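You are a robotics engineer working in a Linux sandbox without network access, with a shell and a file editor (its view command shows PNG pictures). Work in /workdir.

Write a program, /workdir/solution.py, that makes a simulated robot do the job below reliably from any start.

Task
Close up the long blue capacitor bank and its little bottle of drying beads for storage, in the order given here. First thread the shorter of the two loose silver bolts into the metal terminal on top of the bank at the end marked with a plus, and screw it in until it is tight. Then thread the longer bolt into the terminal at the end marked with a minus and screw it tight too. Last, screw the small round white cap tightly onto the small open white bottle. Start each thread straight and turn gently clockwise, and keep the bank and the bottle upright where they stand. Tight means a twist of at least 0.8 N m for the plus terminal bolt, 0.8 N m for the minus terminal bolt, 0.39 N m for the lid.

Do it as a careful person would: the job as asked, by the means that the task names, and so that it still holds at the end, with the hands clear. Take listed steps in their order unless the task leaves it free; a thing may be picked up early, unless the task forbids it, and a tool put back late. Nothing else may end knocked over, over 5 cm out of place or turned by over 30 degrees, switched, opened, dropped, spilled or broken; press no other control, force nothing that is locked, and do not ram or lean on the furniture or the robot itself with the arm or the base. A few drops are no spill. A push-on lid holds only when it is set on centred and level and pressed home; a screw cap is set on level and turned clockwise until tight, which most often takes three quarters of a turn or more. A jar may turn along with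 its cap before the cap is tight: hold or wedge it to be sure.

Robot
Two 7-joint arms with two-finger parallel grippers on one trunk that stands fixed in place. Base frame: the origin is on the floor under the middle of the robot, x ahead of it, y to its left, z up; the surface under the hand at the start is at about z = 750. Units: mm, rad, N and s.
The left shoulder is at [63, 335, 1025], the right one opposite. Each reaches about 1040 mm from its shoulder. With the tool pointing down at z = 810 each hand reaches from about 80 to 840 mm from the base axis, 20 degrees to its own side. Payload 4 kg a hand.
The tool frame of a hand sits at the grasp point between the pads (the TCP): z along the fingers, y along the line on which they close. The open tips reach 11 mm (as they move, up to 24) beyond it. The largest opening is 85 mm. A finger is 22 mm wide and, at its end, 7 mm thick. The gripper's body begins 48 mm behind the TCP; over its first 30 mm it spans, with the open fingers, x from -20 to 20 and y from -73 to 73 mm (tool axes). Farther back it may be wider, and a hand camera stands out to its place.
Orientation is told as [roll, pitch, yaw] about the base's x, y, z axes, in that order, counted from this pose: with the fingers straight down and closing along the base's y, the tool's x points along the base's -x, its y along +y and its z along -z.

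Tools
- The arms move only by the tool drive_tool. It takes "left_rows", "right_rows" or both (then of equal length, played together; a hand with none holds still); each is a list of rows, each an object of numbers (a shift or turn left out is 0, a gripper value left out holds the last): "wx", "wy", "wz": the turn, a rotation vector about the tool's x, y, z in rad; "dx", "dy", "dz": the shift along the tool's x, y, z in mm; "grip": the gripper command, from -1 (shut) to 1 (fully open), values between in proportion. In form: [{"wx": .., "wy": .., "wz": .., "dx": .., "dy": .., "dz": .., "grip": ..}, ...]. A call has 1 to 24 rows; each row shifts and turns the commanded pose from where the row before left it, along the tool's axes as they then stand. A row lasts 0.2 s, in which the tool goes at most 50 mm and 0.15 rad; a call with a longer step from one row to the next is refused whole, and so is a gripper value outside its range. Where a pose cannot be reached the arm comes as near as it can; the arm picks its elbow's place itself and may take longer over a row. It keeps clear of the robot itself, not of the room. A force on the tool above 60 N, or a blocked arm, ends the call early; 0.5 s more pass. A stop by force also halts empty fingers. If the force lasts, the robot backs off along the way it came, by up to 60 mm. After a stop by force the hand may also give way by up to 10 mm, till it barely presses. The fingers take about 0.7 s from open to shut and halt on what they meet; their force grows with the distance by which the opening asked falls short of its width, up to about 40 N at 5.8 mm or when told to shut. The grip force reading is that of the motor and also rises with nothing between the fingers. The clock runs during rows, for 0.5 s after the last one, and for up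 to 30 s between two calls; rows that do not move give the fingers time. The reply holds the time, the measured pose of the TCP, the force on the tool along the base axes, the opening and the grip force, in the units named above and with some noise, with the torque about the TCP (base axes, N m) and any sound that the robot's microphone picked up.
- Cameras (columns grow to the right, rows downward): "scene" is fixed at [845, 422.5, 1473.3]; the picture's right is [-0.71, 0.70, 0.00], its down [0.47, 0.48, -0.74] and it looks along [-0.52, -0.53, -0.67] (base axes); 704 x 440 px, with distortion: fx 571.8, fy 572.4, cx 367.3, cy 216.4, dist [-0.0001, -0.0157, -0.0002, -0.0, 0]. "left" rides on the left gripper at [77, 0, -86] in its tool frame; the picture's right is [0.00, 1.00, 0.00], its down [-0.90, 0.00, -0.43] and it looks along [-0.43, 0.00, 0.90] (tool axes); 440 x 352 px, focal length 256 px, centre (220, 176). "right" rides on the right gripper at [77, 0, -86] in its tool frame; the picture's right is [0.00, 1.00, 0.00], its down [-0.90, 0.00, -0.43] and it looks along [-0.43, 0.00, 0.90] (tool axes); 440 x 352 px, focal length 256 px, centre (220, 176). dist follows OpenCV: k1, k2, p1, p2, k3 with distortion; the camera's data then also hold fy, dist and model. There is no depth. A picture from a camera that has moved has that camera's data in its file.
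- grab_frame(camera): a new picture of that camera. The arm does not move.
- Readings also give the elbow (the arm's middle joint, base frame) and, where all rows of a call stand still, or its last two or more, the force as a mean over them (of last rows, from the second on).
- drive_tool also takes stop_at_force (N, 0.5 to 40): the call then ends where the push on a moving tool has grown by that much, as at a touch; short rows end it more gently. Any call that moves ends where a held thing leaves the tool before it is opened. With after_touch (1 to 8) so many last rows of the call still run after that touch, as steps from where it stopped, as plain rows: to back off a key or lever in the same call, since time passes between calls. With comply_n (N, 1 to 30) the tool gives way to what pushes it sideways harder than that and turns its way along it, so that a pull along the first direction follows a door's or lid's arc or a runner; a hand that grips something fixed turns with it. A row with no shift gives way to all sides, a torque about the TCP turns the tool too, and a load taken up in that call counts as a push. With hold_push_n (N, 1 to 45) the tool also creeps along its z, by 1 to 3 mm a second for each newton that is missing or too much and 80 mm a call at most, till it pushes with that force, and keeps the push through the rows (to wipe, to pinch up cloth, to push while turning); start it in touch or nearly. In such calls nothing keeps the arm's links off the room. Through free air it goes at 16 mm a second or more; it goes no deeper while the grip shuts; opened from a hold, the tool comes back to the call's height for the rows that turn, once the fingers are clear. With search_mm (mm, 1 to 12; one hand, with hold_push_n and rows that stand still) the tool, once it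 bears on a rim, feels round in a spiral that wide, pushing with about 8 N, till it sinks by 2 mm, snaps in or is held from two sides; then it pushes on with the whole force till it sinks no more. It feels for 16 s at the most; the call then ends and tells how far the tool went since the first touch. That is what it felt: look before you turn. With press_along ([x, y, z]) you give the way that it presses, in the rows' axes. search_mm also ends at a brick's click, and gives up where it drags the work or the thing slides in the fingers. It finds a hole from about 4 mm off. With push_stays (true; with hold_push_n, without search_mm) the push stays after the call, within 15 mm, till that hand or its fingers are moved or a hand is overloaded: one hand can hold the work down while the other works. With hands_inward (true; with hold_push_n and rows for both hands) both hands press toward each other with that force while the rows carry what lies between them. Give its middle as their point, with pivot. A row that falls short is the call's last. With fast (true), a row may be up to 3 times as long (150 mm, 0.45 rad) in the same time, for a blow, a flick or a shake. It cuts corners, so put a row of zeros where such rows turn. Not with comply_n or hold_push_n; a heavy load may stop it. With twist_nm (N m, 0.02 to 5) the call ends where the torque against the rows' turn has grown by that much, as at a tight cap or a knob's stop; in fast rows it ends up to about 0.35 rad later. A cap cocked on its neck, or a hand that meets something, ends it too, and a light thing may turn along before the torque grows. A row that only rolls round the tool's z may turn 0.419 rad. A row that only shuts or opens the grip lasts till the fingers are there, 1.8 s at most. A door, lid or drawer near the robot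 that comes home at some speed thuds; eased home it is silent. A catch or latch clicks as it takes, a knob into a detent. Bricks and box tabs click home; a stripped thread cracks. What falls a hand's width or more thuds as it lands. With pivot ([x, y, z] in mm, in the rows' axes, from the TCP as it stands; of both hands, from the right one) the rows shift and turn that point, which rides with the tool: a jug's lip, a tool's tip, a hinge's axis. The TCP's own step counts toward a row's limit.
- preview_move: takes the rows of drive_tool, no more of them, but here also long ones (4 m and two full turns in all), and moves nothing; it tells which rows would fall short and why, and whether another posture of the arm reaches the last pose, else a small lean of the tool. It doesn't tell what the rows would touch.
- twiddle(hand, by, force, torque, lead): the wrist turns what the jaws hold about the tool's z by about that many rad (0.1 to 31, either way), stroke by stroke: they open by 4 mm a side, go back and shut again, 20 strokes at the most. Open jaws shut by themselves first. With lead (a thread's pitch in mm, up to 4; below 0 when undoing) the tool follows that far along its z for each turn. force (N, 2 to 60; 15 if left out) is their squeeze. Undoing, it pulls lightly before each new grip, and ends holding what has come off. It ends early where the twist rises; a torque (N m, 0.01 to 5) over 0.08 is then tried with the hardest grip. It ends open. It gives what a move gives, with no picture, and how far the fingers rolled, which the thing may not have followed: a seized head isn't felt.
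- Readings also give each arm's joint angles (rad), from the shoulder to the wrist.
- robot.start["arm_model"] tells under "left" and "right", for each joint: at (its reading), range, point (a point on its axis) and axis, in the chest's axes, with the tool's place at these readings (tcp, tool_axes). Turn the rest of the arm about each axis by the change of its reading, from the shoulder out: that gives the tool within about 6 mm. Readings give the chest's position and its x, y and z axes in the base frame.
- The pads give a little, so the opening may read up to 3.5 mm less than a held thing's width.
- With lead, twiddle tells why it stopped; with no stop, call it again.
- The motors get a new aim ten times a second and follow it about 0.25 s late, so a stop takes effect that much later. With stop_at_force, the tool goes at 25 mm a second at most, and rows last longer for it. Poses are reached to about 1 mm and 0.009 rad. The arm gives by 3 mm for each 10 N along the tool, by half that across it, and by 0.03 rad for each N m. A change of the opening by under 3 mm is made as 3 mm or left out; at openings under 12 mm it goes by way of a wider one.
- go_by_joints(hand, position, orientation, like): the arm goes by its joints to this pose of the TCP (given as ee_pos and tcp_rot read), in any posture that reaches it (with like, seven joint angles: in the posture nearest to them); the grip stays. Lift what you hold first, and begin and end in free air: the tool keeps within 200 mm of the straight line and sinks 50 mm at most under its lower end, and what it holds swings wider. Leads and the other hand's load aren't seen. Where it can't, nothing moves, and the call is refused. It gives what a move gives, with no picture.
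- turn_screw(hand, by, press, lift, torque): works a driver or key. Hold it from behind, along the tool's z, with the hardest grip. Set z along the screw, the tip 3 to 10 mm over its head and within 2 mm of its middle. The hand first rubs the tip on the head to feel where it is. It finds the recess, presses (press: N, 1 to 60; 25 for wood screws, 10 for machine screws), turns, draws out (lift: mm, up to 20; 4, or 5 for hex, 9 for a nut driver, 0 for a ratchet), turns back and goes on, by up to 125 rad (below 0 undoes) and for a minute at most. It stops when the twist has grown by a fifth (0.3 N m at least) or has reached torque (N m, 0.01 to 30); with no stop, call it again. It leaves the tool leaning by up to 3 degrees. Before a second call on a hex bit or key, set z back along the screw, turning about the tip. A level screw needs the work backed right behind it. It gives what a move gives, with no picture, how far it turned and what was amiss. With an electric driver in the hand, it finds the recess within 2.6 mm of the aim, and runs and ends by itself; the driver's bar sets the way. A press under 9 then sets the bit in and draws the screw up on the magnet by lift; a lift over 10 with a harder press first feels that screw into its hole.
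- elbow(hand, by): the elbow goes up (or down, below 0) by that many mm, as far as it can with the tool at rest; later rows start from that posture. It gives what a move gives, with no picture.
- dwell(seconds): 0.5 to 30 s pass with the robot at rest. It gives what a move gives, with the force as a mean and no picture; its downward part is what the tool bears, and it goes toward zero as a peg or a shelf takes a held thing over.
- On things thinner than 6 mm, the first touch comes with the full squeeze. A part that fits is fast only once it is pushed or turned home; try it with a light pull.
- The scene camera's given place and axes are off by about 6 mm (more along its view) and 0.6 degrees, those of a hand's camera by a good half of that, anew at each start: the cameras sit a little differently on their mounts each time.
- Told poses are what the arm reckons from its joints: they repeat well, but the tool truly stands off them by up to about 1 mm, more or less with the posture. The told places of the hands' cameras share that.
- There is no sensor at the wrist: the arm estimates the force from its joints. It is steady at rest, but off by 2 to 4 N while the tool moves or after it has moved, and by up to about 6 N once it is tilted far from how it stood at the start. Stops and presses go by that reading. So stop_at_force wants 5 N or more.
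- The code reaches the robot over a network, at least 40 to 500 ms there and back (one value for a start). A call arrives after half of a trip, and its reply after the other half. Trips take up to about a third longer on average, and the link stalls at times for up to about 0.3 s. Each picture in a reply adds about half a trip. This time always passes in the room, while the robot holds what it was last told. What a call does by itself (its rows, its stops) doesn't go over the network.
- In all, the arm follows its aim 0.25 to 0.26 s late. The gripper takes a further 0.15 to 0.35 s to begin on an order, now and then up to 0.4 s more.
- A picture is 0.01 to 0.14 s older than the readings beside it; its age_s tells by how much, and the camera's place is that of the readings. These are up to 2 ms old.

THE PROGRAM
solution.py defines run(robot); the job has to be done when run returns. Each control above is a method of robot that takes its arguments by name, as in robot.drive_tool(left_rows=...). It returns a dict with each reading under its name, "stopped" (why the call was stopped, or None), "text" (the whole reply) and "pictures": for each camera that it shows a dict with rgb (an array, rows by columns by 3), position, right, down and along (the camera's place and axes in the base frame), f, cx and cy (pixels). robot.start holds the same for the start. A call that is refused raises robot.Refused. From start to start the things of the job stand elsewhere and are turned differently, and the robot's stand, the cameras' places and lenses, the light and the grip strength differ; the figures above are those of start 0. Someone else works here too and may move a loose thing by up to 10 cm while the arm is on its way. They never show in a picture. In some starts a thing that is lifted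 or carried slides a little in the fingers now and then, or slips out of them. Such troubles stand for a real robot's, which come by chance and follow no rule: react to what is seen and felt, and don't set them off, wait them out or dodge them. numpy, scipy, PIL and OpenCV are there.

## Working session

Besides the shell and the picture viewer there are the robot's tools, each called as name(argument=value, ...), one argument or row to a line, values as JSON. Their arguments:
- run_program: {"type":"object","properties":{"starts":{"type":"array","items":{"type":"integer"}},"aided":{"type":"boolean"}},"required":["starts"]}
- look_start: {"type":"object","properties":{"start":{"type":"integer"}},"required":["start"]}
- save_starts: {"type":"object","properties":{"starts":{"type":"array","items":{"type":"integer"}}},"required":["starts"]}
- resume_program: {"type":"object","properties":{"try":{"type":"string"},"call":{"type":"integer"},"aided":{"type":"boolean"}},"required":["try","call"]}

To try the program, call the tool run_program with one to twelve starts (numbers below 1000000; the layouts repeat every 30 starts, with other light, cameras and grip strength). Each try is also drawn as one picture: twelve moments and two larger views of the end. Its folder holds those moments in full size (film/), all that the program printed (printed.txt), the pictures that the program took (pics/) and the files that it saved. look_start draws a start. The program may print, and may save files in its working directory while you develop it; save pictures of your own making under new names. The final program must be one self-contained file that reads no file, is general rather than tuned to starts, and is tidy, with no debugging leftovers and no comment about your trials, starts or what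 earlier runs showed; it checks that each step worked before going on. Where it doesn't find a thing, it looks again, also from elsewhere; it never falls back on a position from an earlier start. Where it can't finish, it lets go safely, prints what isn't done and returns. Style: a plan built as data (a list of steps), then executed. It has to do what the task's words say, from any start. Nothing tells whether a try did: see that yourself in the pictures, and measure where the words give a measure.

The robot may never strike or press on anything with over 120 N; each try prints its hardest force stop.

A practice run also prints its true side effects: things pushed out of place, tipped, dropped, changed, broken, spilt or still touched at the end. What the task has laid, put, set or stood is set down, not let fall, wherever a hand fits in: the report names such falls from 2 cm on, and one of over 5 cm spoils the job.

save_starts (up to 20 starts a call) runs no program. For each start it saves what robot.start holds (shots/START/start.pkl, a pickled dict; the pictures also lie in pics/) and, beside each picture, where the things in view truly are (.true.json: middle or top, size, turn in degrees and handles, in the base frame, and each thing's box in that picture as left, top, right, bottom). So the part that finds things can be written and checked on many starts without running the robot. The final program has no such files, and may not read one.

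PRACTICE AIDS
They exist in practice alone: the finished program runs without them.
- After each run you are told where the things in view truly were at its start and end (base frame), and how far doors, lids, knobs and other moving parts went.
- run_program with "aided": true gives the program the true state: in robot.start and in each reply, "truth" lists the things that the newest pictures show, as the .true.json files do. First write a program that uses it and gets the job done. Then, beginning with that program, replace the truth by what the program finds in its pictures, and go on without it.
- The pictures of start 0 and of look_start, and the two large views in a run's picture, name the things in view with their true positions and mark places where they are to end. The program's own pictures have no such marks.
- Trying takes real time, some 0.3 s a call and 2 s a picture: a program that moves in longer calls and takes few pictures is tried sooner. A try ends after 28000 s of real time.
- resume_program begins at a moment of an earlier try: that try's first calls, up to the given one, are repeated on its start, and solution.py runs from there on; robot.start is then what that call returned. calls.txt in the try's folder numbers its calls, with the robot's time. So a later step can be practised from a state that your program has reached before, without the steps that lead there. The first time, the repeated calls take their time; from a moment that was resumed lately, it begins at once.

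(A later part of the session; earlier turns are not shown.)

```bash
cd /workdir/dev; ls; wc -l p_*.py; cat mk.sh; ls /workdir/runs | tail -20
```

```text
bak
bak2
bak3
bak4
bak5
bak6
base0.py
bot.pkl
ch1.py
ch2.py
ch3.py
common.py
d_truth.py
e1.py
e10.py
e11.py
e12.py
e13.py
e14.py
e2.py
e20.py
e21.py
e22.py
e23.py
e24.py
e25.py
e3.py
e30.py
e31.py
e32.py
e33.py
e4.py
e40.py
e41.py
e42.py
e43.py
e44.py
e48.py
e5.py
e50.py
e6.py
e7.py
e8.py
e9.py
ed.py
held.pkl
ident.py
kin0.py
kk.sh
lib.py
lying.pkl
m1.py
m2.py
mk.sh
mkbot.py
mkheld.py
mont.py
old_job.py
old_job2.py
p_arm.py
p_find.py
p_fit.py
p_head.py
p_job.py
p_plan.py
p_see.py
p_table.py
pv.py
sc0.png
sc12.png
sc18.png
sc24.png
sc6.png
sumry.sh
t.png
t1.py
t10.py
t11.py
t12.py
t13.py
t14.py
t15.py
t16.py
t17.py
t18.py
t19.py
t2.py
t20.py
t21.py
t22.py
t23.py
t24.py
t25.py
t26.py
t27.py
t28.py
t29.py
t3.py
t30.py
t31.py
t32.py
t33.py
t34.py
t35.py
t36.py
t4.py
t40.py
t41.py
t42.py
t43.py
t44.py
t45.py
t46.py
t5.py
t6.py
t7.py
t8.py
t9.py
tw.py
v40.py
v41.py
v42.py
v46.py
v48.py
vis0.py
  267 p_arm.py
  186 p_find.py
   51 p_fit.py
   99 p_head.py
  536 p_job.py
  148 p_plan.py
  144 p_see.py
  228 p_table.py
 1659 total
#!/bin/bash
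cd /workdir/dev; cat p_head.py p_see.py p_fit.py p_find.py p_arm.py p_plan.py p_table.py p_job.py d_truth.py "$@" > ../solution.py
052_start270
052_start272
052_start274
052_start275
052_start279
052_start282
052_start284
052_start291
053_start238
053_start253
053_start270
053_start272
053_start274
053_start291
054_start253
054_start272
054_start274
054_start286
054_start291
054_start293
```

```bash
cd /workdir/dev; cat p_job.py
```

```text
def peak(twists):
    """The greatest mean of three readings in a row."""
    return np.convolve(twists, np.ones(3) / 3).max()


def ring(radius):
    return list(radius * heading(np.arange(6) * np.pi / 3))


def held_swing(arm, view, forward):
    """The turn by which the bolt in a hand has left the upright; forward is the camera's side of it."""
    span = BOLT_SPAN[arm.load.name]
    swing = bolt_swing(view, arm.position + arm.axes @ arm.load.centre + span * UP, span + 0.8, forward)  #D
    say("  swing", np.degrees(swing @ np.cross(forward, UP)), np.degrees(swing @ forward))  #D
    return bolt_swing(view, arm.position + arm.axes @ arm.load.centre + span * UP, span + 0.8, forward)


class Job(Table):
    """The work of the hands."""

    def __init__(self, robot):
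        super().__init__(robot)
        self.stance, self.lean, self.to_turn = None, None, {}

    def carrier(self):
        return next(arm for arm in self.arms if arm.load)

    def reach(self, arm, name, *how):
        """The best way for an arm to reach down to a thing; a way that comes near the clutter counts for less."""
        clear, close = (reach_down(arm, self.posts(without), self.places[name], *how) for without in ([name], [name, "clutter"]))
        return max(clear, close._replace(merit=0.1 * close.merit), key=by_score)

    def pick(self, name, locate, width, hanging, reach):
        """Take a thing from above; locate(view, guess, search) tells where it is, twice on the way down."""
        arm, axes, place = reach.arm, reach.axes, self.places[name]
        say("  pick", name, arm.name, reach.merit, "angle", np.degrees(bearing(axes[:, 0])), "dip", np.degrees(reach.dip), reach.depth)  #D
        self.park(self.other(arm))
        arm.grip(width + 17)
        self.travel(arm, place + reach.offset + (reach.depth + 47) * UP, axes, within=1.5)
        place = locate(arm.view(), place, 14)
        arm.move(place + reach.offset + (reach.depth + 15) * UP, axes, within=0.5)
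        self.places[name] = place = locate(arm.view(), place, 4)
        arm.move(place + reach.offset, axes, step=5, within=0.5, stop_at_force=10)
        arm.take(name, width)
        st(arm, "  gripped")  #D
        arm.load = Load(name, width, hanging, (self.places.pop(name), axes), (place - arm.position) @ arm.axes, np.eye(3))
        arm.rise(25)
        arm.check_load()

    def put_back(self, arm):
        place, axes = arm.load.origin
        axes = axes @ arm.load.righting
        with contextlib.suppress(Setback):
            self.travel(arm, place + 22 * UP - axes @ arm.load.centre, axes)
        for _ in range(8):
            if arm.feel_down(36):
                return

    def bolt_moves(self, bolt, arm, posts):
        """Merit, pick and set-down of the ways to bring a lying bolt home: upright, or lying so that it can be tipped up next."""
        axis, home, round_about = self.lying[bolt], self.homes[bolt], np.arange(24) * np.pi / 12
        washer = at_height(self.places[bolt] - (BOLT_LENGTH[bolt] / 2 - WASHER_UP) * axis, TABLE + WASHER_RADIUS)
        for slant, side in [(0.62, 1), (0.42, 1), (0.0, 1), (0.0, -1)]:
            dip = slant + np.arcsin(axis[2])
            centre = [4, 0, FINGERTIP - 7 * (1 - np.sin(slant)) / np.cos(slant)] - BOLT_SPAN[bolt] * UP @ pointing(0.0, dip)
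            taking = slanted_reach(arm, posts, washer, centre * [side, 1, 1], bearing(side * axis), QUARTER + slant)
            if slant:
                placing = slanted_reach(arm, posts, home, centre, round_about, dip)
            else:
                handy = slanted_reach(arm, posts, at_height(home, washer[2]), centre, round_about, QUARTER + 0.62)
                placing = slanted_reach(arm, posts, handy.point, centre * [side, 1, 1], bearing(side * handy.axes[:, 0]), QUARTER)
            yield (slant + 0.03) * taking.merit * placing.merit, arm, taking, placing, slant > 0

    def bolt_pulls(self, bolt, arm, posts):
        """Merit, start and end of the ways to slide a lying bolt away from the bank with the hand leaning off its wall."""
        middle, away = at_height(self.places[bolt], TABLE + 10), off_line(self.places[bolt], self.places["plus"], self.places["minus"])
        for aside, dip in itertools.product((0.0, -0.6, 0.6), (0.75, 1.0, 1.25)):
            angle, pull = bearing(away) + aside, max(BANK_RADIUS + 95 - np.linalg.norm(away), 20)
            start, end = (slanted_reach(arm, posts, point, [-3, 0, FINGERTIP - 3], angle + np.pi, dip, 80.0)
                          for point in (middle, middle + pull * heading(angle)))
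            yield np.cos(aside) * start.merit * end.merit, arm, start, end

    def best_way(self, bolt, ways):
        """The best of both arms' ways to handle a lying bolt; those that come near the clutter are the last resort."""
        return max([(liking * merit, *way) for ignored, liking in [([bolt], 1.0), ([bolt, "clutter"], 0.02)] for arm in self.arms
                    for merit, *way in ways(bolt, arm, self.posts(ignored) + TRUNK)], key=by_score)

    def stand_bolt(self, bolt):
        """Stand a bolt that has fallen over where it stood at first."""
        for _ in range(5):
            if bolt not in self.lying:
                return
            merit, arm, taking, placing, upright = self.best_way(bolt, self.bolt_moves)
            say("  stand", merit, arm.name, upright, taking.point, np.degrees(bearing(self.lying[bolt])), taking.joints, placing.joints, np.degrees(bearing(placing.axes[:, 0])))  #D
            if merit:
                self.carry_over(arm, bolt, taking, placing, upright)
            else:
                placing, upright = self.draw_out(bolt), False
            if not self.bolt_at(bolt, at_height(placing.point, TABLE), upright):
                raise Setback(f"the {bolt} did not stay as it was set down")
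        raise Setback(f"the {bolt} cannot be stood up")

    def come_down(self, arm, way, opening):
        self.park(self.other(arm))
        self.park(arm)
        arm.grip(opening)
        if not arm.swing_above(way):
            raise OutOfReach(f"the {arm.name} arm cannot take the planned posture")
        arm.move(way.position - 40 * way.axes[:, 2], way.axes, within=0.7, stop_at_force=15)
        arm.move(way.position, way.axes, step=5, within=0.5, stop_at_force=10)

    def draw_out(self, bolt):
        """Pinch a bolt that lies too near the bank, however it comes to hand, and slide it clear; gives the pose at the end."""
        merit, arm, start, end = self.best_way(bolt, self.bolt_pulls)
        say("  draw", merit, arm.name, start.point, end.point, start.joints)  #D
        if not merit:
            raise Setback(f"there is no room to take the lying {bolt}")
        self.come_down(arm, start, 80.0)
        del self.places[bolt]
        arm.grip(0)
        st(arm, "  pinched")  #D
        arm.move(end.position + 2 * UP, end.axes, step=10, stop_at_force=15)
        arm.grip(80.0)
        arm.withdraw()
        return end

    def carry_over(self, arm, bolt, taking, placing, upright):
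        """Take a bolt in one posture of the arm and set it down in another."""
        width = 2 * FLANGE_RADIUS
        self.come_down(arm, taking, width + 17)
        arm.take(bolt, width)
        st(arm, "  gripped")  #D
        del self.places[bolt]
        arm.load = Load(bolt, width, 60.0, (placing.point, placing.axes), (taking.point - arm.position) @ arm.axes, np.eye(3))
        arm.rise(25)
        arm.check_load()
        tr(self, arm.name, "terminal bolt")  #D
        arm.move(at_height(arm.position, SWING_HEIGHT))
        arm.swing_above(placing)
        arm.check_load()
        if upright:
            self.travel(arm, placing.position + 60 * UP, placing.axes)
            arm.load.allow_for(held_swing(arm, arm.view(), -heading(arm.angle)), arm.axes)
        tr(self, arm.name, "terminal bolt")  #D
        self.put_back(arm)
        st(arm, "  set down")  #D
        arm.let_go()
        tr(self, arm.name, "terminal bolt")  #D
        arm.withdraw()

    def bolt_leans(self, bolt, terminal):
        found = [way for way in leans(self.arms, self.places[terminal] + (BOLT_LENGTH[bolt] + 12) * UP) if way[0] > 0]
        if not found:
            raise Hopeless(f"the {terminal} terminal is out of reach")
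        return found

    def pick_bolt(self, bolt, terminal):
        """Take a bolt by the flange under its head, well down the pads, leaning where reach or room call for it."""
        if bolt in self.mounted:
            return
        length = BOLT_LENGTH[bolt]
        flange = length - FLANGE_DOWN
        ways = [(merit * liking * reach.merit, reach, lean) for merit, arm, lean in self.bolt_leans(bolt, terminal)
                for depth, liking in GRIP_DEPTHS for reach in [self.reach(arm, bolt, flange - WASHER_UP, depth, lean.dip, 34)]]
        merit, reach, self.lean = max(ways, key=by_score)
        if not merit:
            raise Setback(f"there is no room to take the {bolt}")
        views = self.look_closely(self.places[bolt] - WASHER_UP * UP, SLANT, reach.arm)

        def locate(view, guess, search):
            _, foot, _ = bolt_match(views, guess - WASHER_UP * UP, length, search=search)
            score, seen, _ = bolt_match([view], foot, length, search=search)
            say("  locate", foot, score, seen - foot, [(c - foot)[:2].round(1).tolist() + [round(float(q), 2)] for v in views + [view] for c, q in [fit_outline(v, foot + WASHER_UP * UP, 4, WASHER_RADIUS)]])  #D
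            washer, quality = fit_outline(view, foot + WASHER_UP * UP, search, WASHER_RADIUS)
            if not (score > 0.12 and apart(seen, foot) < 4 or quality > 0.55 and apart(washer, foot) < 2):
                raise Setback(f"the {bolt} is not where it was")
            return foot + WASHER_UP * UP

        self.pick(bolt, locate, 2 * FLANGE_RADIUS, flange, reach)

    def bolt_stroke(self, arm, hole):
        """First bearing, tool axes and length of a stroke that turns the held bolt, upright, on its hole."""
        ways = []
        for stroke in (self.lean.stroke, QUARTER):
            for aside in np.arange(-3, 4) * 0.55:
                angles = arm.facing(hole) + aside + stroke * np.linspace(0.5, -0.5, 5)
                axes = pointing(angles, self.lean.dip) @ arm.load.righting
                ease = arm.ease(hole + (arm.hanging + 12) * UP - FINGERTIP * axes[..., 2], axes).min()
                ways.append((ease * stroke * (1 - 0.3 * abs(aside)) * (abs(aside) + stroke / 2 < 2.7), angles[0], axes[0], stroke))
        return max(ways, key=by_score)[1:]

    def start_bolt(self, bolt, terminal):
        """Stand the bolt on its hole, make sure by touch and sight that it is straight, and turn it until it catches."""
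        if bolt in self.mounted:
            return
        arm, hole = self.carrier(), self.places[terminal]
        load = arm.load
        for attempt, offset in enumerate([0 * UP] * 6 + ring(2.2)):
            angle, axes, stroke = self.bolt_stroke(arm, hole)
            self.travel(arm, hole + (arm.hanging + 12) * UP - 35 * heading(angle) - FINGERTIP * axes[:, 2], axes, within=1.5)
            view = arm.view()
            self.places[terminal] = hole = sight(view, "terminal", hole, 14, TERMINAL_RADIUS)
            tr(self, arm.name, terminal + " terminal bolt")  #D
            if attempt and load.allow_for(held_swing(arm, view, heading(angle)), axes):
                continue
            arm.move(hole + offset + (WASHER_UP + 15) * UP - axes @ load.centre, axes, within=0.7, stop_at_force=10)
            touched = arm.feel_down(29, force=7)
            slid = (arm.position + axes @ load.centre - hole)[2] - WASHER_UP
            st(arm, f"  touch slid {slid:.1f}")  #D
            load.centre = load.centre - touched * slid * UP @ axes
            tr(self, arm.name, terminal + " terminal bolt")  #D
            if touched and np.linalg.norm(held_swing(arm, arm.view(), heading(angle))) < 0.1:
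                turned = arm.turn_about(hole + offset, stroke, hold_push_n=6, press_along=(-UP @ arm.axes).tolist())
                if self.thread_holds(arm):
                    arm.let_go()
                    self.mounted[bolt], self.to_turn[bolt] = terminal, 2 * np.pi * THREAD_TURNS - turned
                    return
            arm.rise(4)
        raise Setback("the thread did not catch")

    def thread_holds(self, arm):
        """Pull lightly on the held bolt: it has caught if it resists rather than rises."""
        height = arm.position[2]
        st(arm, "  turned")  #D
        arm.drive([row(UP @ arm.axes)] * 9 + [{}])
        st(arm, "  pulled")  #D
        arm.check_load()
        if arm.position[2] - height + 0.25 * arm.read("contact_force")[2] > 2.5:
            return False
        arm.drive([row(-5 * UP @ arm.axes), {}])
        return True

    def run_down(self, bolt, terminal):
        """Turn a started bolt by its flange, stroke by stroke, for the length of its thread."""
        _, arm, lean = max(self.bolt_leans(bolt, terminal), key=by_score)
        hole = self.places[terminal]
        axes = pointing(arm.facing(hole) + lean.stroke / 2, lean.dip)
        position = hole + (BOLT_LENGTH[bolt] - THREAD_DEPTH - FLANGE_DOWN) * UP + (7 - FINGERTIP) * axes[:, 2]
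        say("  lean", arm.name, np.degrees(lean.dip))  #D
        self.park(self.other(arm))
        arm.grip(31)
        self.travel(arm, position + 28 * UP, axes, within=1.0)
        arm.move(position, axes, step=5, stop_at_force=10)
        while self.to_turn[bolt] > 0.1:
            stroke = min(lean.stroke, self.to_turn[bolt])
            arm.move(position, axes, within=0.7)
            arm.take(bolt, 2 * FLANGE_RADIUS)
            turned = arm.turn_about(hole, stroke, PITCH * stroke / (2 * np.pi))
            self.to_turn[bolt] = 0.0 if turned < stroke / 4 else self.to_turn[bolt] - turned
            st(arm, f"  stroke tw {arm.twist(hole):.2f} {yaws(self, arm)[:3]}")  #D
            arm.grip(31)
        arm.rise(35)
        self.places[terminal] = at_height(sight(arm.view(), "washer", at_height(hole, SEAT_Z), 9, WASHER_RADIUS), TERMINAL_Z)

    def take_stance(self, point, without, ways, liking=np.ones_like):
        """Choose how both hands work at point, and swing the holding one in, a little short of it."""
        for ignored in (without, without + ["clutter"]):
            posts = self.posts(ignored) + TRUNK
            found = [stance for hold, turnings in ways for stance in stances(self.arms, posts, point, hold, turnings, liking)]
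            while found:
                stance = max(found, key=by_score)
                holder, hold = stance.holder, stance.hold
                self.park(stance.turner)
                self.park(holder)
                holder.grip(hold.opening)
                say("  stance", stance.merit, holder.name, np.degrees(stance.angle), np.degrees(np.array(stance.turning[:3])), stance.joints, stance.gateway)  #D
                if holder.swing_to(*side_pose(point, stance.angle, hold, BACK_OFF, SWING_HEIGHT - hold.low), stance.joints):
                    self.stance = stance, point
                    holder.move(*side_pose(point, stance.angle, hold, BACK_OFF, 70))
                    holder.move(*side_pose(point, stance.angle, hold, BACK_OFF, 12), stop_at_force=15)
                    return stance
                found = [other for other in found if abs(other.joints - stance.joints).max() > 0.3]
        raise Setback("the arms find no way to work there together")

    def bring_turner(self, opening):
        """Bring the upper hand in past the holding one, to above the work; gives its axes."""
        stance, point = self.stance
        above, axes = tips_at(at_height(point, stance.hold.passing - FINGERTIP), stance.angle + stance.turning.first, stance.turning.dip)
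        stance.turner.grip(opening)
        stance.turner.move(stance.gateway, axes)
        stance.turner.move(above, axes)
        return axes

    def leave_stance(self):
        (stance, point), self.stance = self.stance, None
        holder, turner = stance.holder, stance.turner
        for arm in (turner, holder):
            arm.let_go()
        with contextlib.suppress(Setback):
            if apart(turner.position, point) < 100:
                turner.move(at_height(turner.position, stance.hold.passing))
                turner.move(stance.gateway)
            self.park(turner)
        holder.grip(stance.hold.opening)
        holder.move(side_pose(point, holder.angle, stance.hold, BACK_OFF, 12)[0])
        holder.move(at_height(holder.position, SWING_HEIGHT))
        holder.swing_upright(*holder.berth)

    def turn_stepwise(self, centres, gauge, steps, enough=np.inf):
        """Turn hands clockwise about their centres in small steps; gives what gauge reads after each."""
        twists = []
        while len(twists) < steps and peak(twists + [0]) < enough:
            if self.link.drive({arm: arm.rows_about(centre, 0.04, step=0.021) + [{}] * 3 for arm, centre in centres.items()}):
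                raise Setback("a hand was stopped while it tightened")
            twists.append(gauge())
        say("   twists", np.array(twists), "peak", peak(twists), [float(arm.read("grasp_force")) for arm in self.arms], yaws(self, self.stance[0].turner))  #D
        return twists

    def tighten_bolt(self, bolt, terminal):
        """One hand's grip is too weak for the twist, so both take the washer, from the side and from above, and turn it."""
        washer = at_height(self.places[terminal], SEAT_Z)
        stance = self.take_stance(at_height(washer, BANK_TOP + 1), [bolt], WASHER_WAYS)
        holder, turner, hold = stance.holder, stance.turner, stance.hold
        holder.move(*side_pose(washer, stance.angle, hold, 30, 12), within=1.0)
        centre = sight(holder.view(), "washer", washer, 5, WASHER_RADIUS)
        holder.move(*side_pose(centre, stance.angle, hold, 0, 5), step=12, within=0.6, stop_at_force=10)
        holder.touch_down(20)
        holder.rise(1)
        st(holder, "  side touch")  #D
        axes = self.bring_turner(hold.opening)
        turner.move(at_height(washer, BANK_TOP + 40) - FINGERTIP * axes[:, 2], axes, within=1.0, stop_at_force=10)
        turner.move(at_height(washer, BANK_TOP + 10) - FINGERTIP * axes[:, 2], axes, within=0.5, stop_at_force=10)
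        turner.touch_down(24)
        turner.rise(1.6)
        st(turner, "  top touch")  #D
        twist = self.twist_washer({holder: centre, turner: washer}, hold)
        self.leave_stance()
        if not twist:
            self.to_turn[bolt] = 2 * np.pi
            raise Setback(f"the {bolt} still turns freely")
        if twist < BOLT_TWIST:
            print(f"The {bolt} is as tight as both hands can turn it, but they felt only {twist:.2f} N m.")

    def twist_washer(self, centres, hold):
        """Turn with both hands, pass by pass, until the twist is ample or grows no more; gives the twist, zero if not seated."""
        angles, steps, peaks, idle = {arm: arm.angle for arm in centres}, int(hold.swing / 0.04), [], 0.0

        def sweep(enough=np.inf):
            twists = self.turn_stepwise(centres, lambda: sum(arm.twist(centre) for arm, centre in centres.items()) - idle, steps, enough)
            self.link.drive({arm: [grip_row(hold.opening), {}, {}] for arm in centres})
            self.link.drive({arm: arm.rows_about(centre, wrap(arm.angle - angles[arm])) + [{}] for arm, centre in centres.items()})
            return twists

        idle, ample = np.mean(sweep()), 1.7 * BOLT_TWIST
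        for _ in range(12):
            for arm in centres:
                arm.take("washer", 2 * WASHER_RADIUS)
            peaks.append(peak(sweep(ample)))
            firm = sum(twist > 0.55 for twist in peaks)
            if max(peaks) >= ample or firm >= (3 if max(peaks) > BOLT_TWIST + 0.1 else 5):
                return max(peaks)
            if len(peaks) == 5 and not firm:
                break
        return 0.0

    def pick_cap(self):
        """Note how the bottle stands, and take the cap with the arm that reaches both best."""
        if "cap" in self.mounted:
            return
        if not self.bottle_at(self.places["bottle"]):
            raise Setback("the bottle is not where it was")
        ways = [(reach.merit * self.over_bottle(arm).merit, reach) for arm in self.arms
                for reach in [self.reach(arm, "cap", 0, CAP_HEIGHT - 2, QUARTER, 48)]]
        merit, reach = max(ways, key=by_score)
        if not merit:
            raise Setback("neither arm reaches both the cap and the bottle")
        self.pick("cap", lambda view, *near: sight(view, "cap", *near, CAP_RADIUS), 2 * CAP_RADIUS, CAP_HEIGHT, reach)

    def over_bottle(self, arm):
        return self.reach(arm, "bottle", CAPPED_Z - MOUTH_Z, CAP_HEIGHT - 2, QUARTER, 45)

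    def set_cap(self):
        """Set the cap level on the neck; the height at which it touches tells whether it sits over the rim or on it."""
        if "cap" in self.mounted:
            return
        arm, mouth = self.carrier(), self.places["bottle"]
        axes = self.over_bottle(arm).axes
        self.travel(arm, mouth + (CAP_HEIGHT + 62) * UP - axes @ arm.load.centre, axes, within=1.5)
        view = arm.view()
        self.places["bottle"] = mouth = sight(view, "bottle", mouth, 10, *MOUTH_AXES)
        hand, held = arm.position, arm.axes @ arm.load.centre
        cap = sight(view, "cap", hand + held, 10, CAP_RADIUS) - hand
        if apart(cap, held) > 1.2:
            arm.move(mouth + 6 * axes[:, 1] + (CAP_HEIGHT + 12) * UP - held, axes, within=1.0, stop_at_force=15)
            arm.touch_down(24)
            held[2] = MOUTH_Z + CAP_HEIGHT - arm.position[2]
            st(arm, f"  rim: cap slid {(arm.axes @ arm.load.centre - held)[2]:.1f}")  #D
            arm.rise(3)
            cap = sight(view, "cap", hand + held, 10, CAP_RADIUS) - hand
        else:
            arm.move(mouth + (CAP_HEIGHT + 12) * UP - cap, axes, within=1.0, stop_at_force=15)
        for offset in [0 * UP, *ring(1.0), *ring(2.0), *ring(3.2)]:
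            arm.move(mouth + offset + (CAP_HEIGHT + 3) * UP - cap, axes, step=5, within=0.5)
            arm.touch_down(22)
            st(arm, f"  cap top {arm.position[2] + cap[2]:.1f} off {(arm.position + cap - mouth)[:2].round(1)}")  #D
            if arm.position[2] + cap[2] < CAPPED_Z + 2.8:
                arm.let_go()
                self.mounted["cap"] = "bottle"
                arm.rise(25)
                tr(self, arm.name, "lid", "bottle")  #D
                return
            arm.rise(3)
        raise Setback("the cap does not go over the neck")

    def bottle_askew(self, angle):
        """How far the bottle's long axis is turned from a holding hand's bearing."""
        return wrap(2 * (self.bottle_lie - angle)) / 2

    def hold_bottle(self):
        """Hold the bottle from the side, best so that its oval body wedges against the cap's turn, and come down round the cap."""
        def liking(angle):
            return 0.2 + 0.8 * ramp(abs(self.bottle_askew(angle - 0.44)), 1.05, 0.7)

        cap = at_height(self.places["bottle"], CAPPED_Z)
        stance = self.take_stance(at_height(cap, MOUTH_Z - 5), ["bottle", "cap"], [(BOTTLE_HOLD, CAP_TURNINGS)], liking)
        holder, turner, hold = stance.holder, stance.turner, stance.hold
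        holder.move(*side_pose(cap, stance.angle, hold, 45, 12), within=1.0, stop_at_force=15)
        sight(holder.view(), "cap", cap, 8, CAP_RADIUS)
        holder.move(*side_pose(cap, stance.angle, hold), step=12, within=0.6, stop_at_force=10)
        holder.take("bottle", sum(BOTTLE_AXES), 10)
        st(holder, f"  side grip, askew {np.degrees(self.bottle_askew(stance.angle)):.0f}")  #D
        axes = self.bring_turner(46)
        turner.move(cap + (FINGERTIP + 30) * UP, axes, within=1.0)
        cap = sight(turner.view(), "cap", cap, 8, CAP_RADIUS)
        self.places["bottle"] = at_height(cap, MOUTH_Z)
        tr(self, turner.name, "lid", "bottle")  #D
        turner.move(cap + (FINGERTIP - CAP_HEIGHT + 2.5) * UP, axes, step=10, within=0.5, stop_at_force=10)

    def screw_cap(self):
        """Turn the cap in strokes until it resists, then in small steps until it is tight."""
        stance, mouth = self.stance[0], self.places["bottle"]
        holder, turner, axes, idle = stance.holder, stance.turner, stance.turner.axes, 0.0

        def gauge():
            return (2 * turner.twist(mouth) - holder.twist(mouth)) / 3 - idle

        def regrip():
            turner.grip(44)
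            turner.move(at_height(mouth, turner.position[2]), axes, within=0.7)
            turner.take("cap", 2 * CAP_RADIUS)

        idle = np.mean(self.turn_stepwise({turner: mouth}, gauge, 6))
        for _ in range(round(6 * np.pi / stance.turning.stroke)):
            regrip()
            stopped = turner.drive(turner.rows_about(mouth, stance.turning.stroke, step=0.1) + [{}], hold_push_n=6, twist_nm=0.3)
            st(turner, f"  cap tw {gauge():.2f} {holder.opening} {yaws(self, turner)[3:]}")  #D
            if stopped or gauge() > 0.3:
                regrip()
                if peak(self.turn_stepwise({turner: mouth}, gauge, 14, 1.45 * CAP_TWIST)) > 1.15 * CAP_TWIST:
                    break
        else:
            raise Setback("the cap does not get tight")
        self.square_bottle()
        self.leave_stance()

    def square_bottle(self):
        """Turn the bottle back by its cap if it went round in the holding hand, whose opening tells by how much."""
        stance, (long, short) = self.stance[0], BOTTLE_AXES
        before = self.bottle_askew(stance.angle)
        askew = np.arcsin(np.sqrt(ramp(((stance.holder.opening + 0.7) / 2) ** 2, short ** 2, long ** 2)))
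        turned = (np.copysign(askew * (askew > 0.25), before) - before + 2.4) % np.pi - 2.4
        stance.holder.grip(stance.hold.opening)
        if abs(turned) > 0.25:
            stance.turner.drive(stance.turner.rows_about(self.places["bottle"], turned, step=0.05) + [{}])
        say("  bottle turned", np.degrees(turned), yaws(self, stance.turner)[3:])  #D

    def back_off(self):
        """After a setback: put back what is carried, let go, and bring both hands clear."""
        for arm in self.arms:
            if arm.still_holds():
                with contextlib.suppress(Setback):
                    self.put_back(arm)
            if arm.load:
                self.lost[arm.load.name] = arm.position
            arm.let_go()
        if self.stance:
            with contextlib.suppress(Setback):
                self.leave_stance()
        for arm in sorted(self.arms, key=lambda arm: arm.position[2], reverse=True):
            with contextlib.suppress(Setback):
                self.park(arm)


Step = collections.namedtuple("Step", "stage words action things", defaults=[()])

PLAN = [
    Step("search", "look over the table", Job.survey),
    Step("search", "find the cap", Job.find_cap),
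    Step("left camera", "calibrate the left camera", Job.calibrate, ("left",)),
    Step("right camera", "calibrate the right camera", Job.calibrate, ("right",)),
    Step("search", "find the bank", Job.find_bank),
    Step("signs", "read the signs on the bank", Job.read_signs),
    Step("search", "find the bottle", Job.find_bottle),
    Step("search", "find the long bolt", Job.find_bolt, ("long bolt",)),
    Step("search", "find the short bolt", Job.find_bolt, ("short bolt",)),
    Step("search", "note what else is on the table", Job.find_clutter),
    Step("search", "stand the short bolt up if it lies", Job.stand_bolt, ("short bolt",)),
    Step("search", "stand the long bolt up if it lies", Job.stand_bolt, ("long bolt",)),
    Step("plus", "pick up the short bolt", Job.pick_bolt, ("short bolt", "plus")),
    Step("plus", "thread the short bolt into the plus terminal", Job.start_bolt, ("short bolt", "plus")),
    Step("plus", "screw the short bolt in", Job.run_down, ("short bolt", "plus")),
    Step("plus", "tighten the short bolt", Job.tighten_bolt, ("short bolt", "plus")),
    Step("minus", "pick up the long bolt", Job.pick_bolt, ("long bolt", "minus")),
    Step("minus", "thread the long bolt into the minus terminal", Job.start_bolt, ("long bolt", "minus")),
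    Step("minus", "screw the long bolt in", Job.run_down, ("long bolt", "minus")),
    Step("minus", "tighten the long bolt", Job.tighten_bolt, ("long bolt", "minus")),
    Step("cap", "pick up the cap", Job.pick_cap),
    Step("cap", "set the cap on the bottle", Job.set_cap),
    Step("cap", "take hold of the bottle", Job.hold_bottle),
    Step("cap", "screw the cap tight", Job.screw_cap),
]


def run(robot):
    """Work through the plan; a setback calls for a new search and for the steps of its own stage again."""
    job, done, setbacks = Job(robot), set(), collections.Counter()
    hook(job, robot)  #D
    while len(done) < len(PLAN):
        step = next(step for step in PLAN if step not in done)
        say("STEP", job.link.readings["t"], step.words)  #D
        try:
            step.action(job, *step.things)
            done.add(step)
        except Setback as trouble:
            print(f"Could not {step.words}: {trouble}.")
            say("SETBACK", trouble)  #D
            job.back_off()
            setbacks[step] += 1
            if setbacks[step] == TRIES or isinstance(trouble, Hopeless):
                left = [other.words for other in PLAN[PLAN.index(step):] if other not in done]
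                print(f"Not done: {'; '.join(left)}.")
                return
            done -= {other for other in PLAN if other.stage in ("search", step.stage)}
    print("Both bolts and the cap are screwed on.")
```

```bash
cd /workdir/dev; cat p_table.py
```

```text
class Table:
    """What is known of the things on the table, and how the arms get about among them and look at them."""

    def __init__(self, robot):
        self.link = Link(robot)
        self.arms = Arm(self.link, "left"), Arm(self.link, "right")
        self.places, self.mounted, self.homes, self.lost, self.lying = {}, {}, {}, {}, {}
        self.clutter, self.pictures, self.first_bare, self.surveys, self.bottle_lie = [], [], None, 0, 0.0

    def other(self, arm):
        return self.arms[arm is self.arms[0]]

    def posts(self, without=()):
        """What stands on the table, as upright posts and walls: start, end, radius, top."""
        sizes = {name: (WASHER_RADIUS, length - WASHER_UP) for name, length in BOLT_LENGTH.items()}
        sizes.update(cap=(CAP_RADIUS, 0.0), bottle=(BOTTLE_AXES[0], 10.0))
        places = {**self.places, **{name: self.places[base] + WASHER_UP * UP for name, base in self.mounted.items()}}
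        posts = [(places[name], places[name], radius, places[name][2] + rise)
                 for name, (radius, rise) in sizes.items() if name in places and name not in without]
        if "plus" in places:
            unseen = max(BOLT_LENGTH.get(name, 0.0) for name in ["bank", *self.lost])
            posts.append((places["plus"], places["minus"], BANK_RADIUS, TERMINAL_Z + unseen))
        return posts + ([] if "clutter" in without else [(point, point, 8.0, TABLE + 110) for point in self.clutter])

    def floor(self, start, end):
        """The lowest TCP height at which an empty upright hand passes from start to end."""
        path = np.linspace(start, end, 20)
        tops = [top for a, b, radius, top in self.posts() if beside(path, a, b).min() < radius + 110]
        return max(tops + [TABLE + 70 if "plus" in self.places else TERMINAL_Z]) + FINGERTIP + 12

    def travel(self, arm, position, axes, **options):
        """Up, across and down."""
        height = self.floor(arm.position, position) + arm.hanging
        if arm.position[2] < height - 3:
            arm.move(at_height(arm.position, height))
        if position[2] < height - 3:
            arm.move(at_height(position, height), axes)
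        arm.move(position, axes, **options)

    def park(self, arm):
        if apart(arm.position, arm.berth[0]) > 20:
            with contextlib.suppress(OutOfReach):
                self.travel(arm, *arm.berth)
            arm.swing_upright(*arm.berth)

    def views(self):
        return [View(picture, arm.camera_error) for arm, picture in self.pictures]

    def look(self, arm):
        """A new view past wide open fingers, kept for the search for things."""
        if arm.opening < WIDEST - 5:
            arm.grip(WIDEST)
        view = arm.view()
        self.pictures.append((arm, view.picture))
        return view

    def look_closely(self, point, slant, arm=None, low=False):
        """Two views of point from either side. Near the bank they run along its wall; low ones are taken from beside it."""
        arm = arm or min(self.arms, key=lambda arm: apart(arm.shoulder, point))
        self.park(self.other(arm))
        away, views = off_line(point, self.places["plus"], self.places["minus"]), []
        angle = bearing(away) if BANK_RADIUS < np.linalg.norm(away) < 160 else arm.facing(point) + 0.5 * np.sin(self.surveys - 1)
        beside_wall = at_height(point + max(0, BANK_RADIUS + 100 - np.linalg.norm(away)) * heading(angle), TABLE + 130)
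        for side in (-1, 1):
            axes = pointing(angle + side * QUARTER)
            for above in [beside_wall] * low + [at_height(point, self.floor(point, point) + 25)]:
                place = above + (slant * (above[2] - CAMERA[2] - point[2]) - CAMERA[0]) * axes[:, 0]
                place += min(0, FARTHEST_LOOK - apart(place, arm.shoulder)) * heading(arm.facing(place))
                if arm.ease(place, axes) and clearance(hand_balls(place, axes, WIDEST), self.posts() + TRUNK) > 15:
                    break
            with contextlib.suppress(OutOfReach):
                self.travel(arm, place, axes)
            views.append(self.look(arm))
        return views

    def survey(self):
        """Take pictures from high above; each further survey takes them from other places."""
        self.pictures = []
        if not self.surveys:
            for arm in self.arms:
                self.pictures.append((arm, self.link.robot.start["pictures"][arm.name]))
                arm.swing_upright(*arm.berth)
        shift = min(self.surveys, 1) * heading(2.4 * self.surveys)
        self.surveys += 1
        for arm, outlooks in zip(self.arms, OUTLOOKS):
            self.park(self.other(arm))
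            for x, y, degrees in outlooks:
                with contextlib.suppress(OutOfReach):
                    self.travel(arm, [x, y, SWING_HEIGHT + 10] + 40 * shift, pointing(np.radians(degrees) + 0.5 * shift[1]))
                self.look(arm)

    def find_cap(self):
        """Find the cap on the table or, once it has been handled, on the bottle."""
        views = self.views()
        score, place = max(candidates(views, "cap") + [(0.0, None)], key=by_score)
        say("  cap", score, place)  #D
        if score > 0.35:
            self.places["cap"] = place
            self.mounted.pop("cap", None)
            self.lost.pop("cap", None)
        elif "cap" not in self.places and "cap" not in self.mounted:
            if "bottle" not in self.places or support(views, "capped bottle", at_height(self.places["bottle"], CAPPED_Z)) < 0.25:
                raise Setback("the cap is not to be seen")
            self.mounted["cap"] = "bottle"

    def calibrate(self, hand):
        """Find how a hand's camera sits on its mount by looking at the cap from six sides."""
        arm = self.arms[hand == "right"]
        self.park(self.other(arm))
        cap, views, centres = self.places["cap"], [], []
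        for side, back, aside, rise in [(1, 60, 0, 120), (1, 10, -60, 0), (1, 10, 60, 0), (-1, 10, -60, 0), (-1, 10, 60, 0), (-1, 60, 0, 120)]:
            axes = pointing(arm.facing(cap) + side * QUARTER)
            self.travel(arm, at_height(cap - axes @ [back, aside, 0], self.floor(cap, cap) + rise), axes)
            views.append(self.look(arm))
            centres.append(sight(views[-1], "cap", cap, 25, CAP_RADIUS))
        error, cap, misfit = mount_error(views, centres)
        say("CAL", hand, error * [1, 1, 1, 1000, 1000, 1000], cap, misfit)  #D
        if misfit > 1.0:
            raise Setback("the sightings of the cap disagree")
        arm.camera_error, self.places["cap"] = error, cap

    def find_bank(self):
        """Find both terminals; once their signs are known, each keeps the name of the nearer old place."""
        views, known = self.views(), [self.places[end] for end in ("plus", "minus") if end in self.places]
        found = candidates(views, "terminal") + (candidates(views, "washer") if known else [])
        say("  bank", [(round(float(s), 2), p.round().tolist()) for s, p in found if s > 0.12])  #D
        pairs = [(one * two, a, b) for one, a in found for two, b in found
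                 if min(one, two) > 0.15 and abs(apart(a, b) - TERMINAL_SPAN) < 8
                 and (not known or apart(a, known[0]) < apart(b, known[0]))]
        if pairs:
            ends = max(pairs, key=by_score)[1:]
            if not known or max(map(apart, ends, known)) > 4:
                self.places["plus"], self.places["minus"] = (at_height(end, TERMINAL_Z) for end in ends)
        elif not any(score > 0.3 and apart(place, end) < 4 for score, place in found for end in known):
            raise Setback("the bank's terminals are not to be seen")

    def read_signs(self):
        ends = [self.places["plus"], self.places["minus"]]
        bars = [cross_bar(self.look_closely(end, 0.55), end, other) for end, other in (ends, ends[::-1])]
        say("  signs", np.array(bars))  #D
        if max(bars) < 0.35 or min(bars) > 0.5 * max(bars):
            raise Setback("the signs on the bank cannot be told apart")
        self.places["plus"], self.places["minus"] = ends if bars[0] > bars[1] else ends[::-1]

    def find_bottle(self):
        """Try the likeliest spots, and the bottle's last known place."""
        views, capped = self.views(), "cap" in self.mounted
        found = [bottle_match(views, place, capped) for place in spots(views, "capped bottle" if capped else "bottle")]
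        say("  bottles", sorted([(round(float(s), 2), p[:2].round().tolist()) for s, p, _ in found], reverse=True)[:3])  #D
        likely = [place for score, place, _ in sorted(found, key=by_score, reverse=True)[:3] if score > 0.1]
        if not any(map(self.bottle_at, likely + [place for name, place in self.places.items() if name == "bottle"])):
            raise Setback("the bottle is not to be seen")

    def bottle_at(self, place):
        """Look from close by whether the bottle is at place; if so, note where and how it stands."""
        score, mouth, lie = bottle_match(self.look_closely(place, STEEP), place, "cap" in self.mounted)
        say("  bottle", place, score, mouth, np.degrees(lie))  #D
        if score > 0.35:
            self.places["bottle"], self.bottle_lie = mouth, lie
        return score > 0.35

    def look_where_lost(self, name):
        """Take pictures on both sides of where a thing left the fingers."""
        if name in self.lost:
            across = np.cross(UP, unit(self.places["plus"] - self.places["minus"]))
            for side in (-70, 70):
                self.look_closely(at_height(self.lost[name], TABLE) + side * across, SLANT)

    def bolt_spots(self, views, bolt):
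        """Whether it would stand there, and the points to try for a bolt: upright on the table and, once work has begun, otherwise."""
        def ranked(points, z, search):
            found = [bolt_match(views, at_height(point, z), BOLT_LENGTH[bolt], search=search)[:2] for point in points]
            return distinct([match for match in found if match[0] > 0.11], 12)

        yield True, ranked(spots(views, "bolt"), TABLE, 8)
        if self.homes:
            yield False, fresh_spots(self.first_bare, views, self.lost.get(bolt, self.homes[bolt]))
            yield True, ranked(np.linspace(self.places["plus"], self.places["minus"], 8), BANK_TOP, 25)

    def vacant(self, foot):
        """Whether a loose bolt may be at foot: not where something else is known to be."""
        if any(apart(foot, start) < 25 for start, end, _, _ in self.posts(["clutter"]) if start is end):
            return False
        from_wall = beside(foot, self.places["plus"], self.places["minus"]) - BANK_RADIUS
        if from_wall < 40:
            return from_wall > -3 or foot[2] > TABLE
        return not self.homes or self.first_bare[table_cells(foot, 15)].mean() > 0.4

    def find_bolt(self, bolt):
        """Find a bolt by its outline."""
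        if bolt in self.mounted:
            return
        self.places.pop(bolt, None)
        self.look_where_lost(bolt)
        for upright, feet in self.bolt_spots(self.views(), bolt):
            if any(self.bolt_at(bolt, foot, upright) for foot in list(filter(self.vacant, feet))[:4]):
                return
        raise Setback(f"the {bolt} is not to be seen")

    def bolt_at(self, bolt, foot, upright):
        """Look from close by whether this bolt, not the one of the other length, is at foot; if so, note where and how."""
        views = self.look_closely(foot, SLANT) if upright else self.look_closely(foot, STEEP, low=True)
        matches = {name: bolt_match(views, foot, length, upright, 8 if upright else 45) for name, length in BOLT_LENGTH.items()}
        say("  " + bolt, upright, foot, {k: round(float(v[0]), 2) for k, v in matches.items()})  #D
        score, foot, axis = matches.pop(bolt)
        least = max(0.22 if upright and foot[2] < BANK_TOP else 0.27, matches.popitem()[1][0] + (0.08 if upright else 0.03))
        if score < least or not self.vacant(foot):
            return False
        if upright and np.mean([fit_outline(view, foot + WASHER_UP * UP, 3, WASHER_RADIUS)[1] for view in views]) < 0.3:
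            return False
        self.places[bolt], self.lying[bolt] = foot + WASHER_UP * UP, axis
        self.lost.pop(bolt, None)
        if upright:
            del self.lying[bolt]
        return True

    def find_clutter(self):
        """Note where other things stand and, the first time, where the bolts do and where the table is bare but for them."""
        if not self.homes:
            self.homes = {bolt: self.places[bolt] for bolt in BOLT_LENGTH}
            self.first_bare = np.any([bare_table(self.views())[1], *(table_cells(home, 50) for home in self.homes.values())], 0)
        points = other_things(self.views(), self.places.get("cap", self.places["bottle"]))
        for start, end, radius, _ in self.posts(["clutter"]):
            points = points[beside(points, start, end) > radius + 42]
        self.clutter = list(points)
        say("  clutter", len(points), {k: v.round(1).tolist() for k, v in self.places.items()})  #D
```

```bash
cd /workdir/runs; cut -c1-260 054_start272/printed.txt | tail -50
```

```text
Could not thread the short bolt into the plus terminal: the short bolt slipped from the fingers.
Could not stand the short bolt up if it lies: the left hand was stopped in row 3 (left hand): the held thing left the tool; the commanded pose is now the measured one.
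Could not stand the short bolt up if it lies: the left hand was stopped in row 7 (left hand): the held thing left the tool; the commanded pose is now the measured one.
Could not thread the long bolt into the minus terminal: the long bolt slipped from the fingers.
Could not find the long bolt: the long bolt is not to be seen.
Could not stand the long bolt up if it lies: the long bolt did not stay as it was set down.
Could not find the long bolt: the long bolt is not to be seen.
Could not find the long bolt: the long bolt is not to be seen.
Could not find the long bolt: the long bolt is not to be seen.
Could not find the long bolt: the long bolt is not to be seen.
Not done: find the long bolt; find the short bolt; note what else is on the table; stand the short bolt up if it lies; stand the long bolt up if it lies; pick up the long bolt; thread the long bolt into the minus terminal; screw the long bolt in.
```

```bash
cd /workdir/runs; ls 054_start272; grep -n "" 054_start272/log.txt 2>/dev/null | cut -c1-230 | grep -n -i -E "stand|draw|SETBACK|pinched|set down|truth|TR " | tail -60
```

```text
calls.txt
film
film.png
log.txt
pics
printed.txt
solution.py
trace.txt
33:33:STEP 243.9 stand the short bolt up if it lies
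34:34:STEP 243.9 stand the long bolt up if it lies
42:42:      truth plus terminal bolt [367.0, -71.0, 762.0] -96.0 98
43:43:SETBACK the short bolt slipped from the fingers
59:59:STEP 484.4 stand the short bolt up if it lies
60:60:  stand 0.01 left True [383.22, -69.91, 764.0] -177.0 [0.76, 0.44, -0.83, 1.6, 0.96, 1.39, 1.28] [0.93, 0.67, -0.77, 1.66, 1.55, 1.56, -2.18] 0.0
62:62:      truth plus terminal bolt [368.0, -71.0, 787.0] -94.0 98
63:63:      truth minus terminal bolt [430.0, 30.0, 784.0] 90.0 0
64:64:SETBACK the left hand was stopped in row 3 (left hand): the held thing left the tool; the commanded pose is now the measured one
80:80:STEP 704.0 stand the short bolt up if it lies
81:81:  stand 0.01 left True [376.03, -135.29, 764.0] 180.0 [0.85, 0.58, -0.89, 1.43, 1.06, 1.5, 1.29] [0.93, 0.67, -0.77, 1.66, 1.55, 1.56, -2.18] 0.0
83:83:      truth plus terminal bolt [361.0, -136.0, 787.0] 76.0 98
84:84:      truth minus terminal bolt [430.0, 30.0, 784.0] 90.0 0
85:85:SETBACK the left hand was stopped in row 7 (left hand): the held thing left the tool; the commanded pose is now the measured one
100:100:STEP 898.2 stand the short bolt up if it lies
101:101:  stand 0.0 left True [386.05, -131.83, 764.0] -6.0 [0.91, 1.31, -1.02, 0.07, 3.01, -2.0, 1.88] [0.19, 0.34, -0.43, 2.07, 1.34, -0.55, -0.8] -75.0
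102:102:  draw 0.02 left [402.47, -133.56, 760.0] [383.09, -128.58, 760.0] [1.0, 0.39, -0.26, 1.5, 0.67, 1.02, -1.27]
103:103:  pinched [394.2, -132.6, 780.9] yaw [0.11, 32.89, 165.87] F [-0.2, 1.0, 1.9] T [-0.29, 0.15, -0.06] 13.1  []
105:105:  stand 0.0 left True [369.57, -106.58, 764.0] -24.0 [1.02, 1.33, -1.03, 0.07, 3.01, -2.0, 2.02] [0.19, 0.34, -0.43, 2.07, 1.34, -0.55, -0.8] -75.0
106:106:  draw 0.02 left [384.65, -113.29, 760.0] [365.28, -108.32, 760.0] [0.51, 0.54, -1.1, 1.57, 1.08, 1.29, -1.56]
107:107:  pinched [376.6, -111.7, 780.5] yaw [0.17, 32.83, 165.81] F [0.1, -0.1, 1.1] T [-0.21, -0.02, 0.11] 13.1  []
109:109:  stand 0.0 left False [344.39, -108.72, 764.0] -18.0 [1.13, 0.59, 0.36, 1.01, -0.2, 1.57, -0.51] [0.77, 0.65, -0.31, 0.92, 0.19, 1.59, 2.64] 150.0
111:111:      truth plus terminal bolt [359.0, -114.0, 786.0] 111.0 98
112:112:      truth minus terminal bolt [430.0, 30.0, 784.0] 90.0 0
113:113:      truth plus terminal bolt [417.0, -123.0, 1046.0] -82.0 98
114:114:      truth minus terminal bolt [430.0, 30.0, 784.0] 90.0 0
115:115:  set down [402.9, -115.0, 775.6] yaw [-0.11, 0.23, -30.19] F [-0.4, 0.8, 0.6] T [-0.21, -0.03, 0.11] 17.3 stopped in row 18 (l []
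116:116:      truth plus terminal bolt [416.0, -124.0, 761.0] -79.0 98
117:117:      truth minus terminal bolt [430.0, 30.0, 784.0] 90.0 0
119:119:  stand 0.01 right True [428.94, -131.06, 764.0] 150.0 [0.21, 0.34, -1.1, 1.8, 0.9, 1.47, 1.07] [0.98, 0.51, -0.3, 1.76, -2.11, -1.67, 0.72] -45.0
121:121:      truth plus terminal bolt [416.0, -123.0, 787.0] -79.0 98
122:122:      truth minus terminal bolt [430.0, 30.0, 784.0] 90.0 0
124:124:      truth plus terminal bolt [430.0, -131.0, 835.0] -36.0 1
125:125:      truth minus terminal bolt [430.0, 30.0, 784.0] 90.0 0
126:126:  set down [416.6, -116.8, 802.7] yaw [-0.29, 63.31, 134.53] F [-4.4, 0.0, 1.0] T [-0.06, -0.14, 0.47] 17.3 stopped in row 17 (r []
127:127:      truth plus terminal bolt [430.0, -130.0, 776.0] -35.0 0
128:128:      truth minus terminal bolt [430.0, 30.0, 784.0] 90.0 0
130:130:STEP 1226.3 stand the long bolt up if it lies
138:138:      truth plus terminal bolt [538.0, 85.0, 934.0] 48.0 2
140:140:      truth plus terminal bolt [574.0, 115.0, 919.0] 48.0 0
166:166:      truth minus terminal bolt [422.0, 141.0, 767.0] 165.0 82
167:167:SETBACK the long bolt slipped from the fingers
185:185:SETBACK the long bolt is not to be seen
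201:201:STEP 1922.0 stand the short bolt up if it lies
202:202:STEP 1922.0 stand the long bolt up if it lies
203:203:  stand 0.0 left True [419.7, 117.01, 764.0] 84.0 [-0.85, 0.43, -1.11, 1.72, -0.25, 1.16, -1.58] [-0.11, 0.49, -0.23, 1.72, 2.18, -1.35, -0.97] -105.0
204:204:  draw 0.04 left [422.26, 141.44, 760.0] [408.99, 156.4, 760.0] [-0.69, 0.14, -1.17, 1.81, 0.01, 0.98, 0.38]
205:205:  pinched [419.9, 144.2, 779.9] yaw [0.0, 18.11, 131.49] F [0.4, 0.6, -1.2] T [-0.37, 0.02, 0.02] 12.8  []
207:207:SETBACK the long bolt did not stay as it was set down
225:225:SETBACK the long bolt is not to be seen
243:243:SETBACK the long bolt is not to be seen
260:260:SETBACK the long bolt is not to be seen
277:277:SETBACK the long bolt is not to be seen
```

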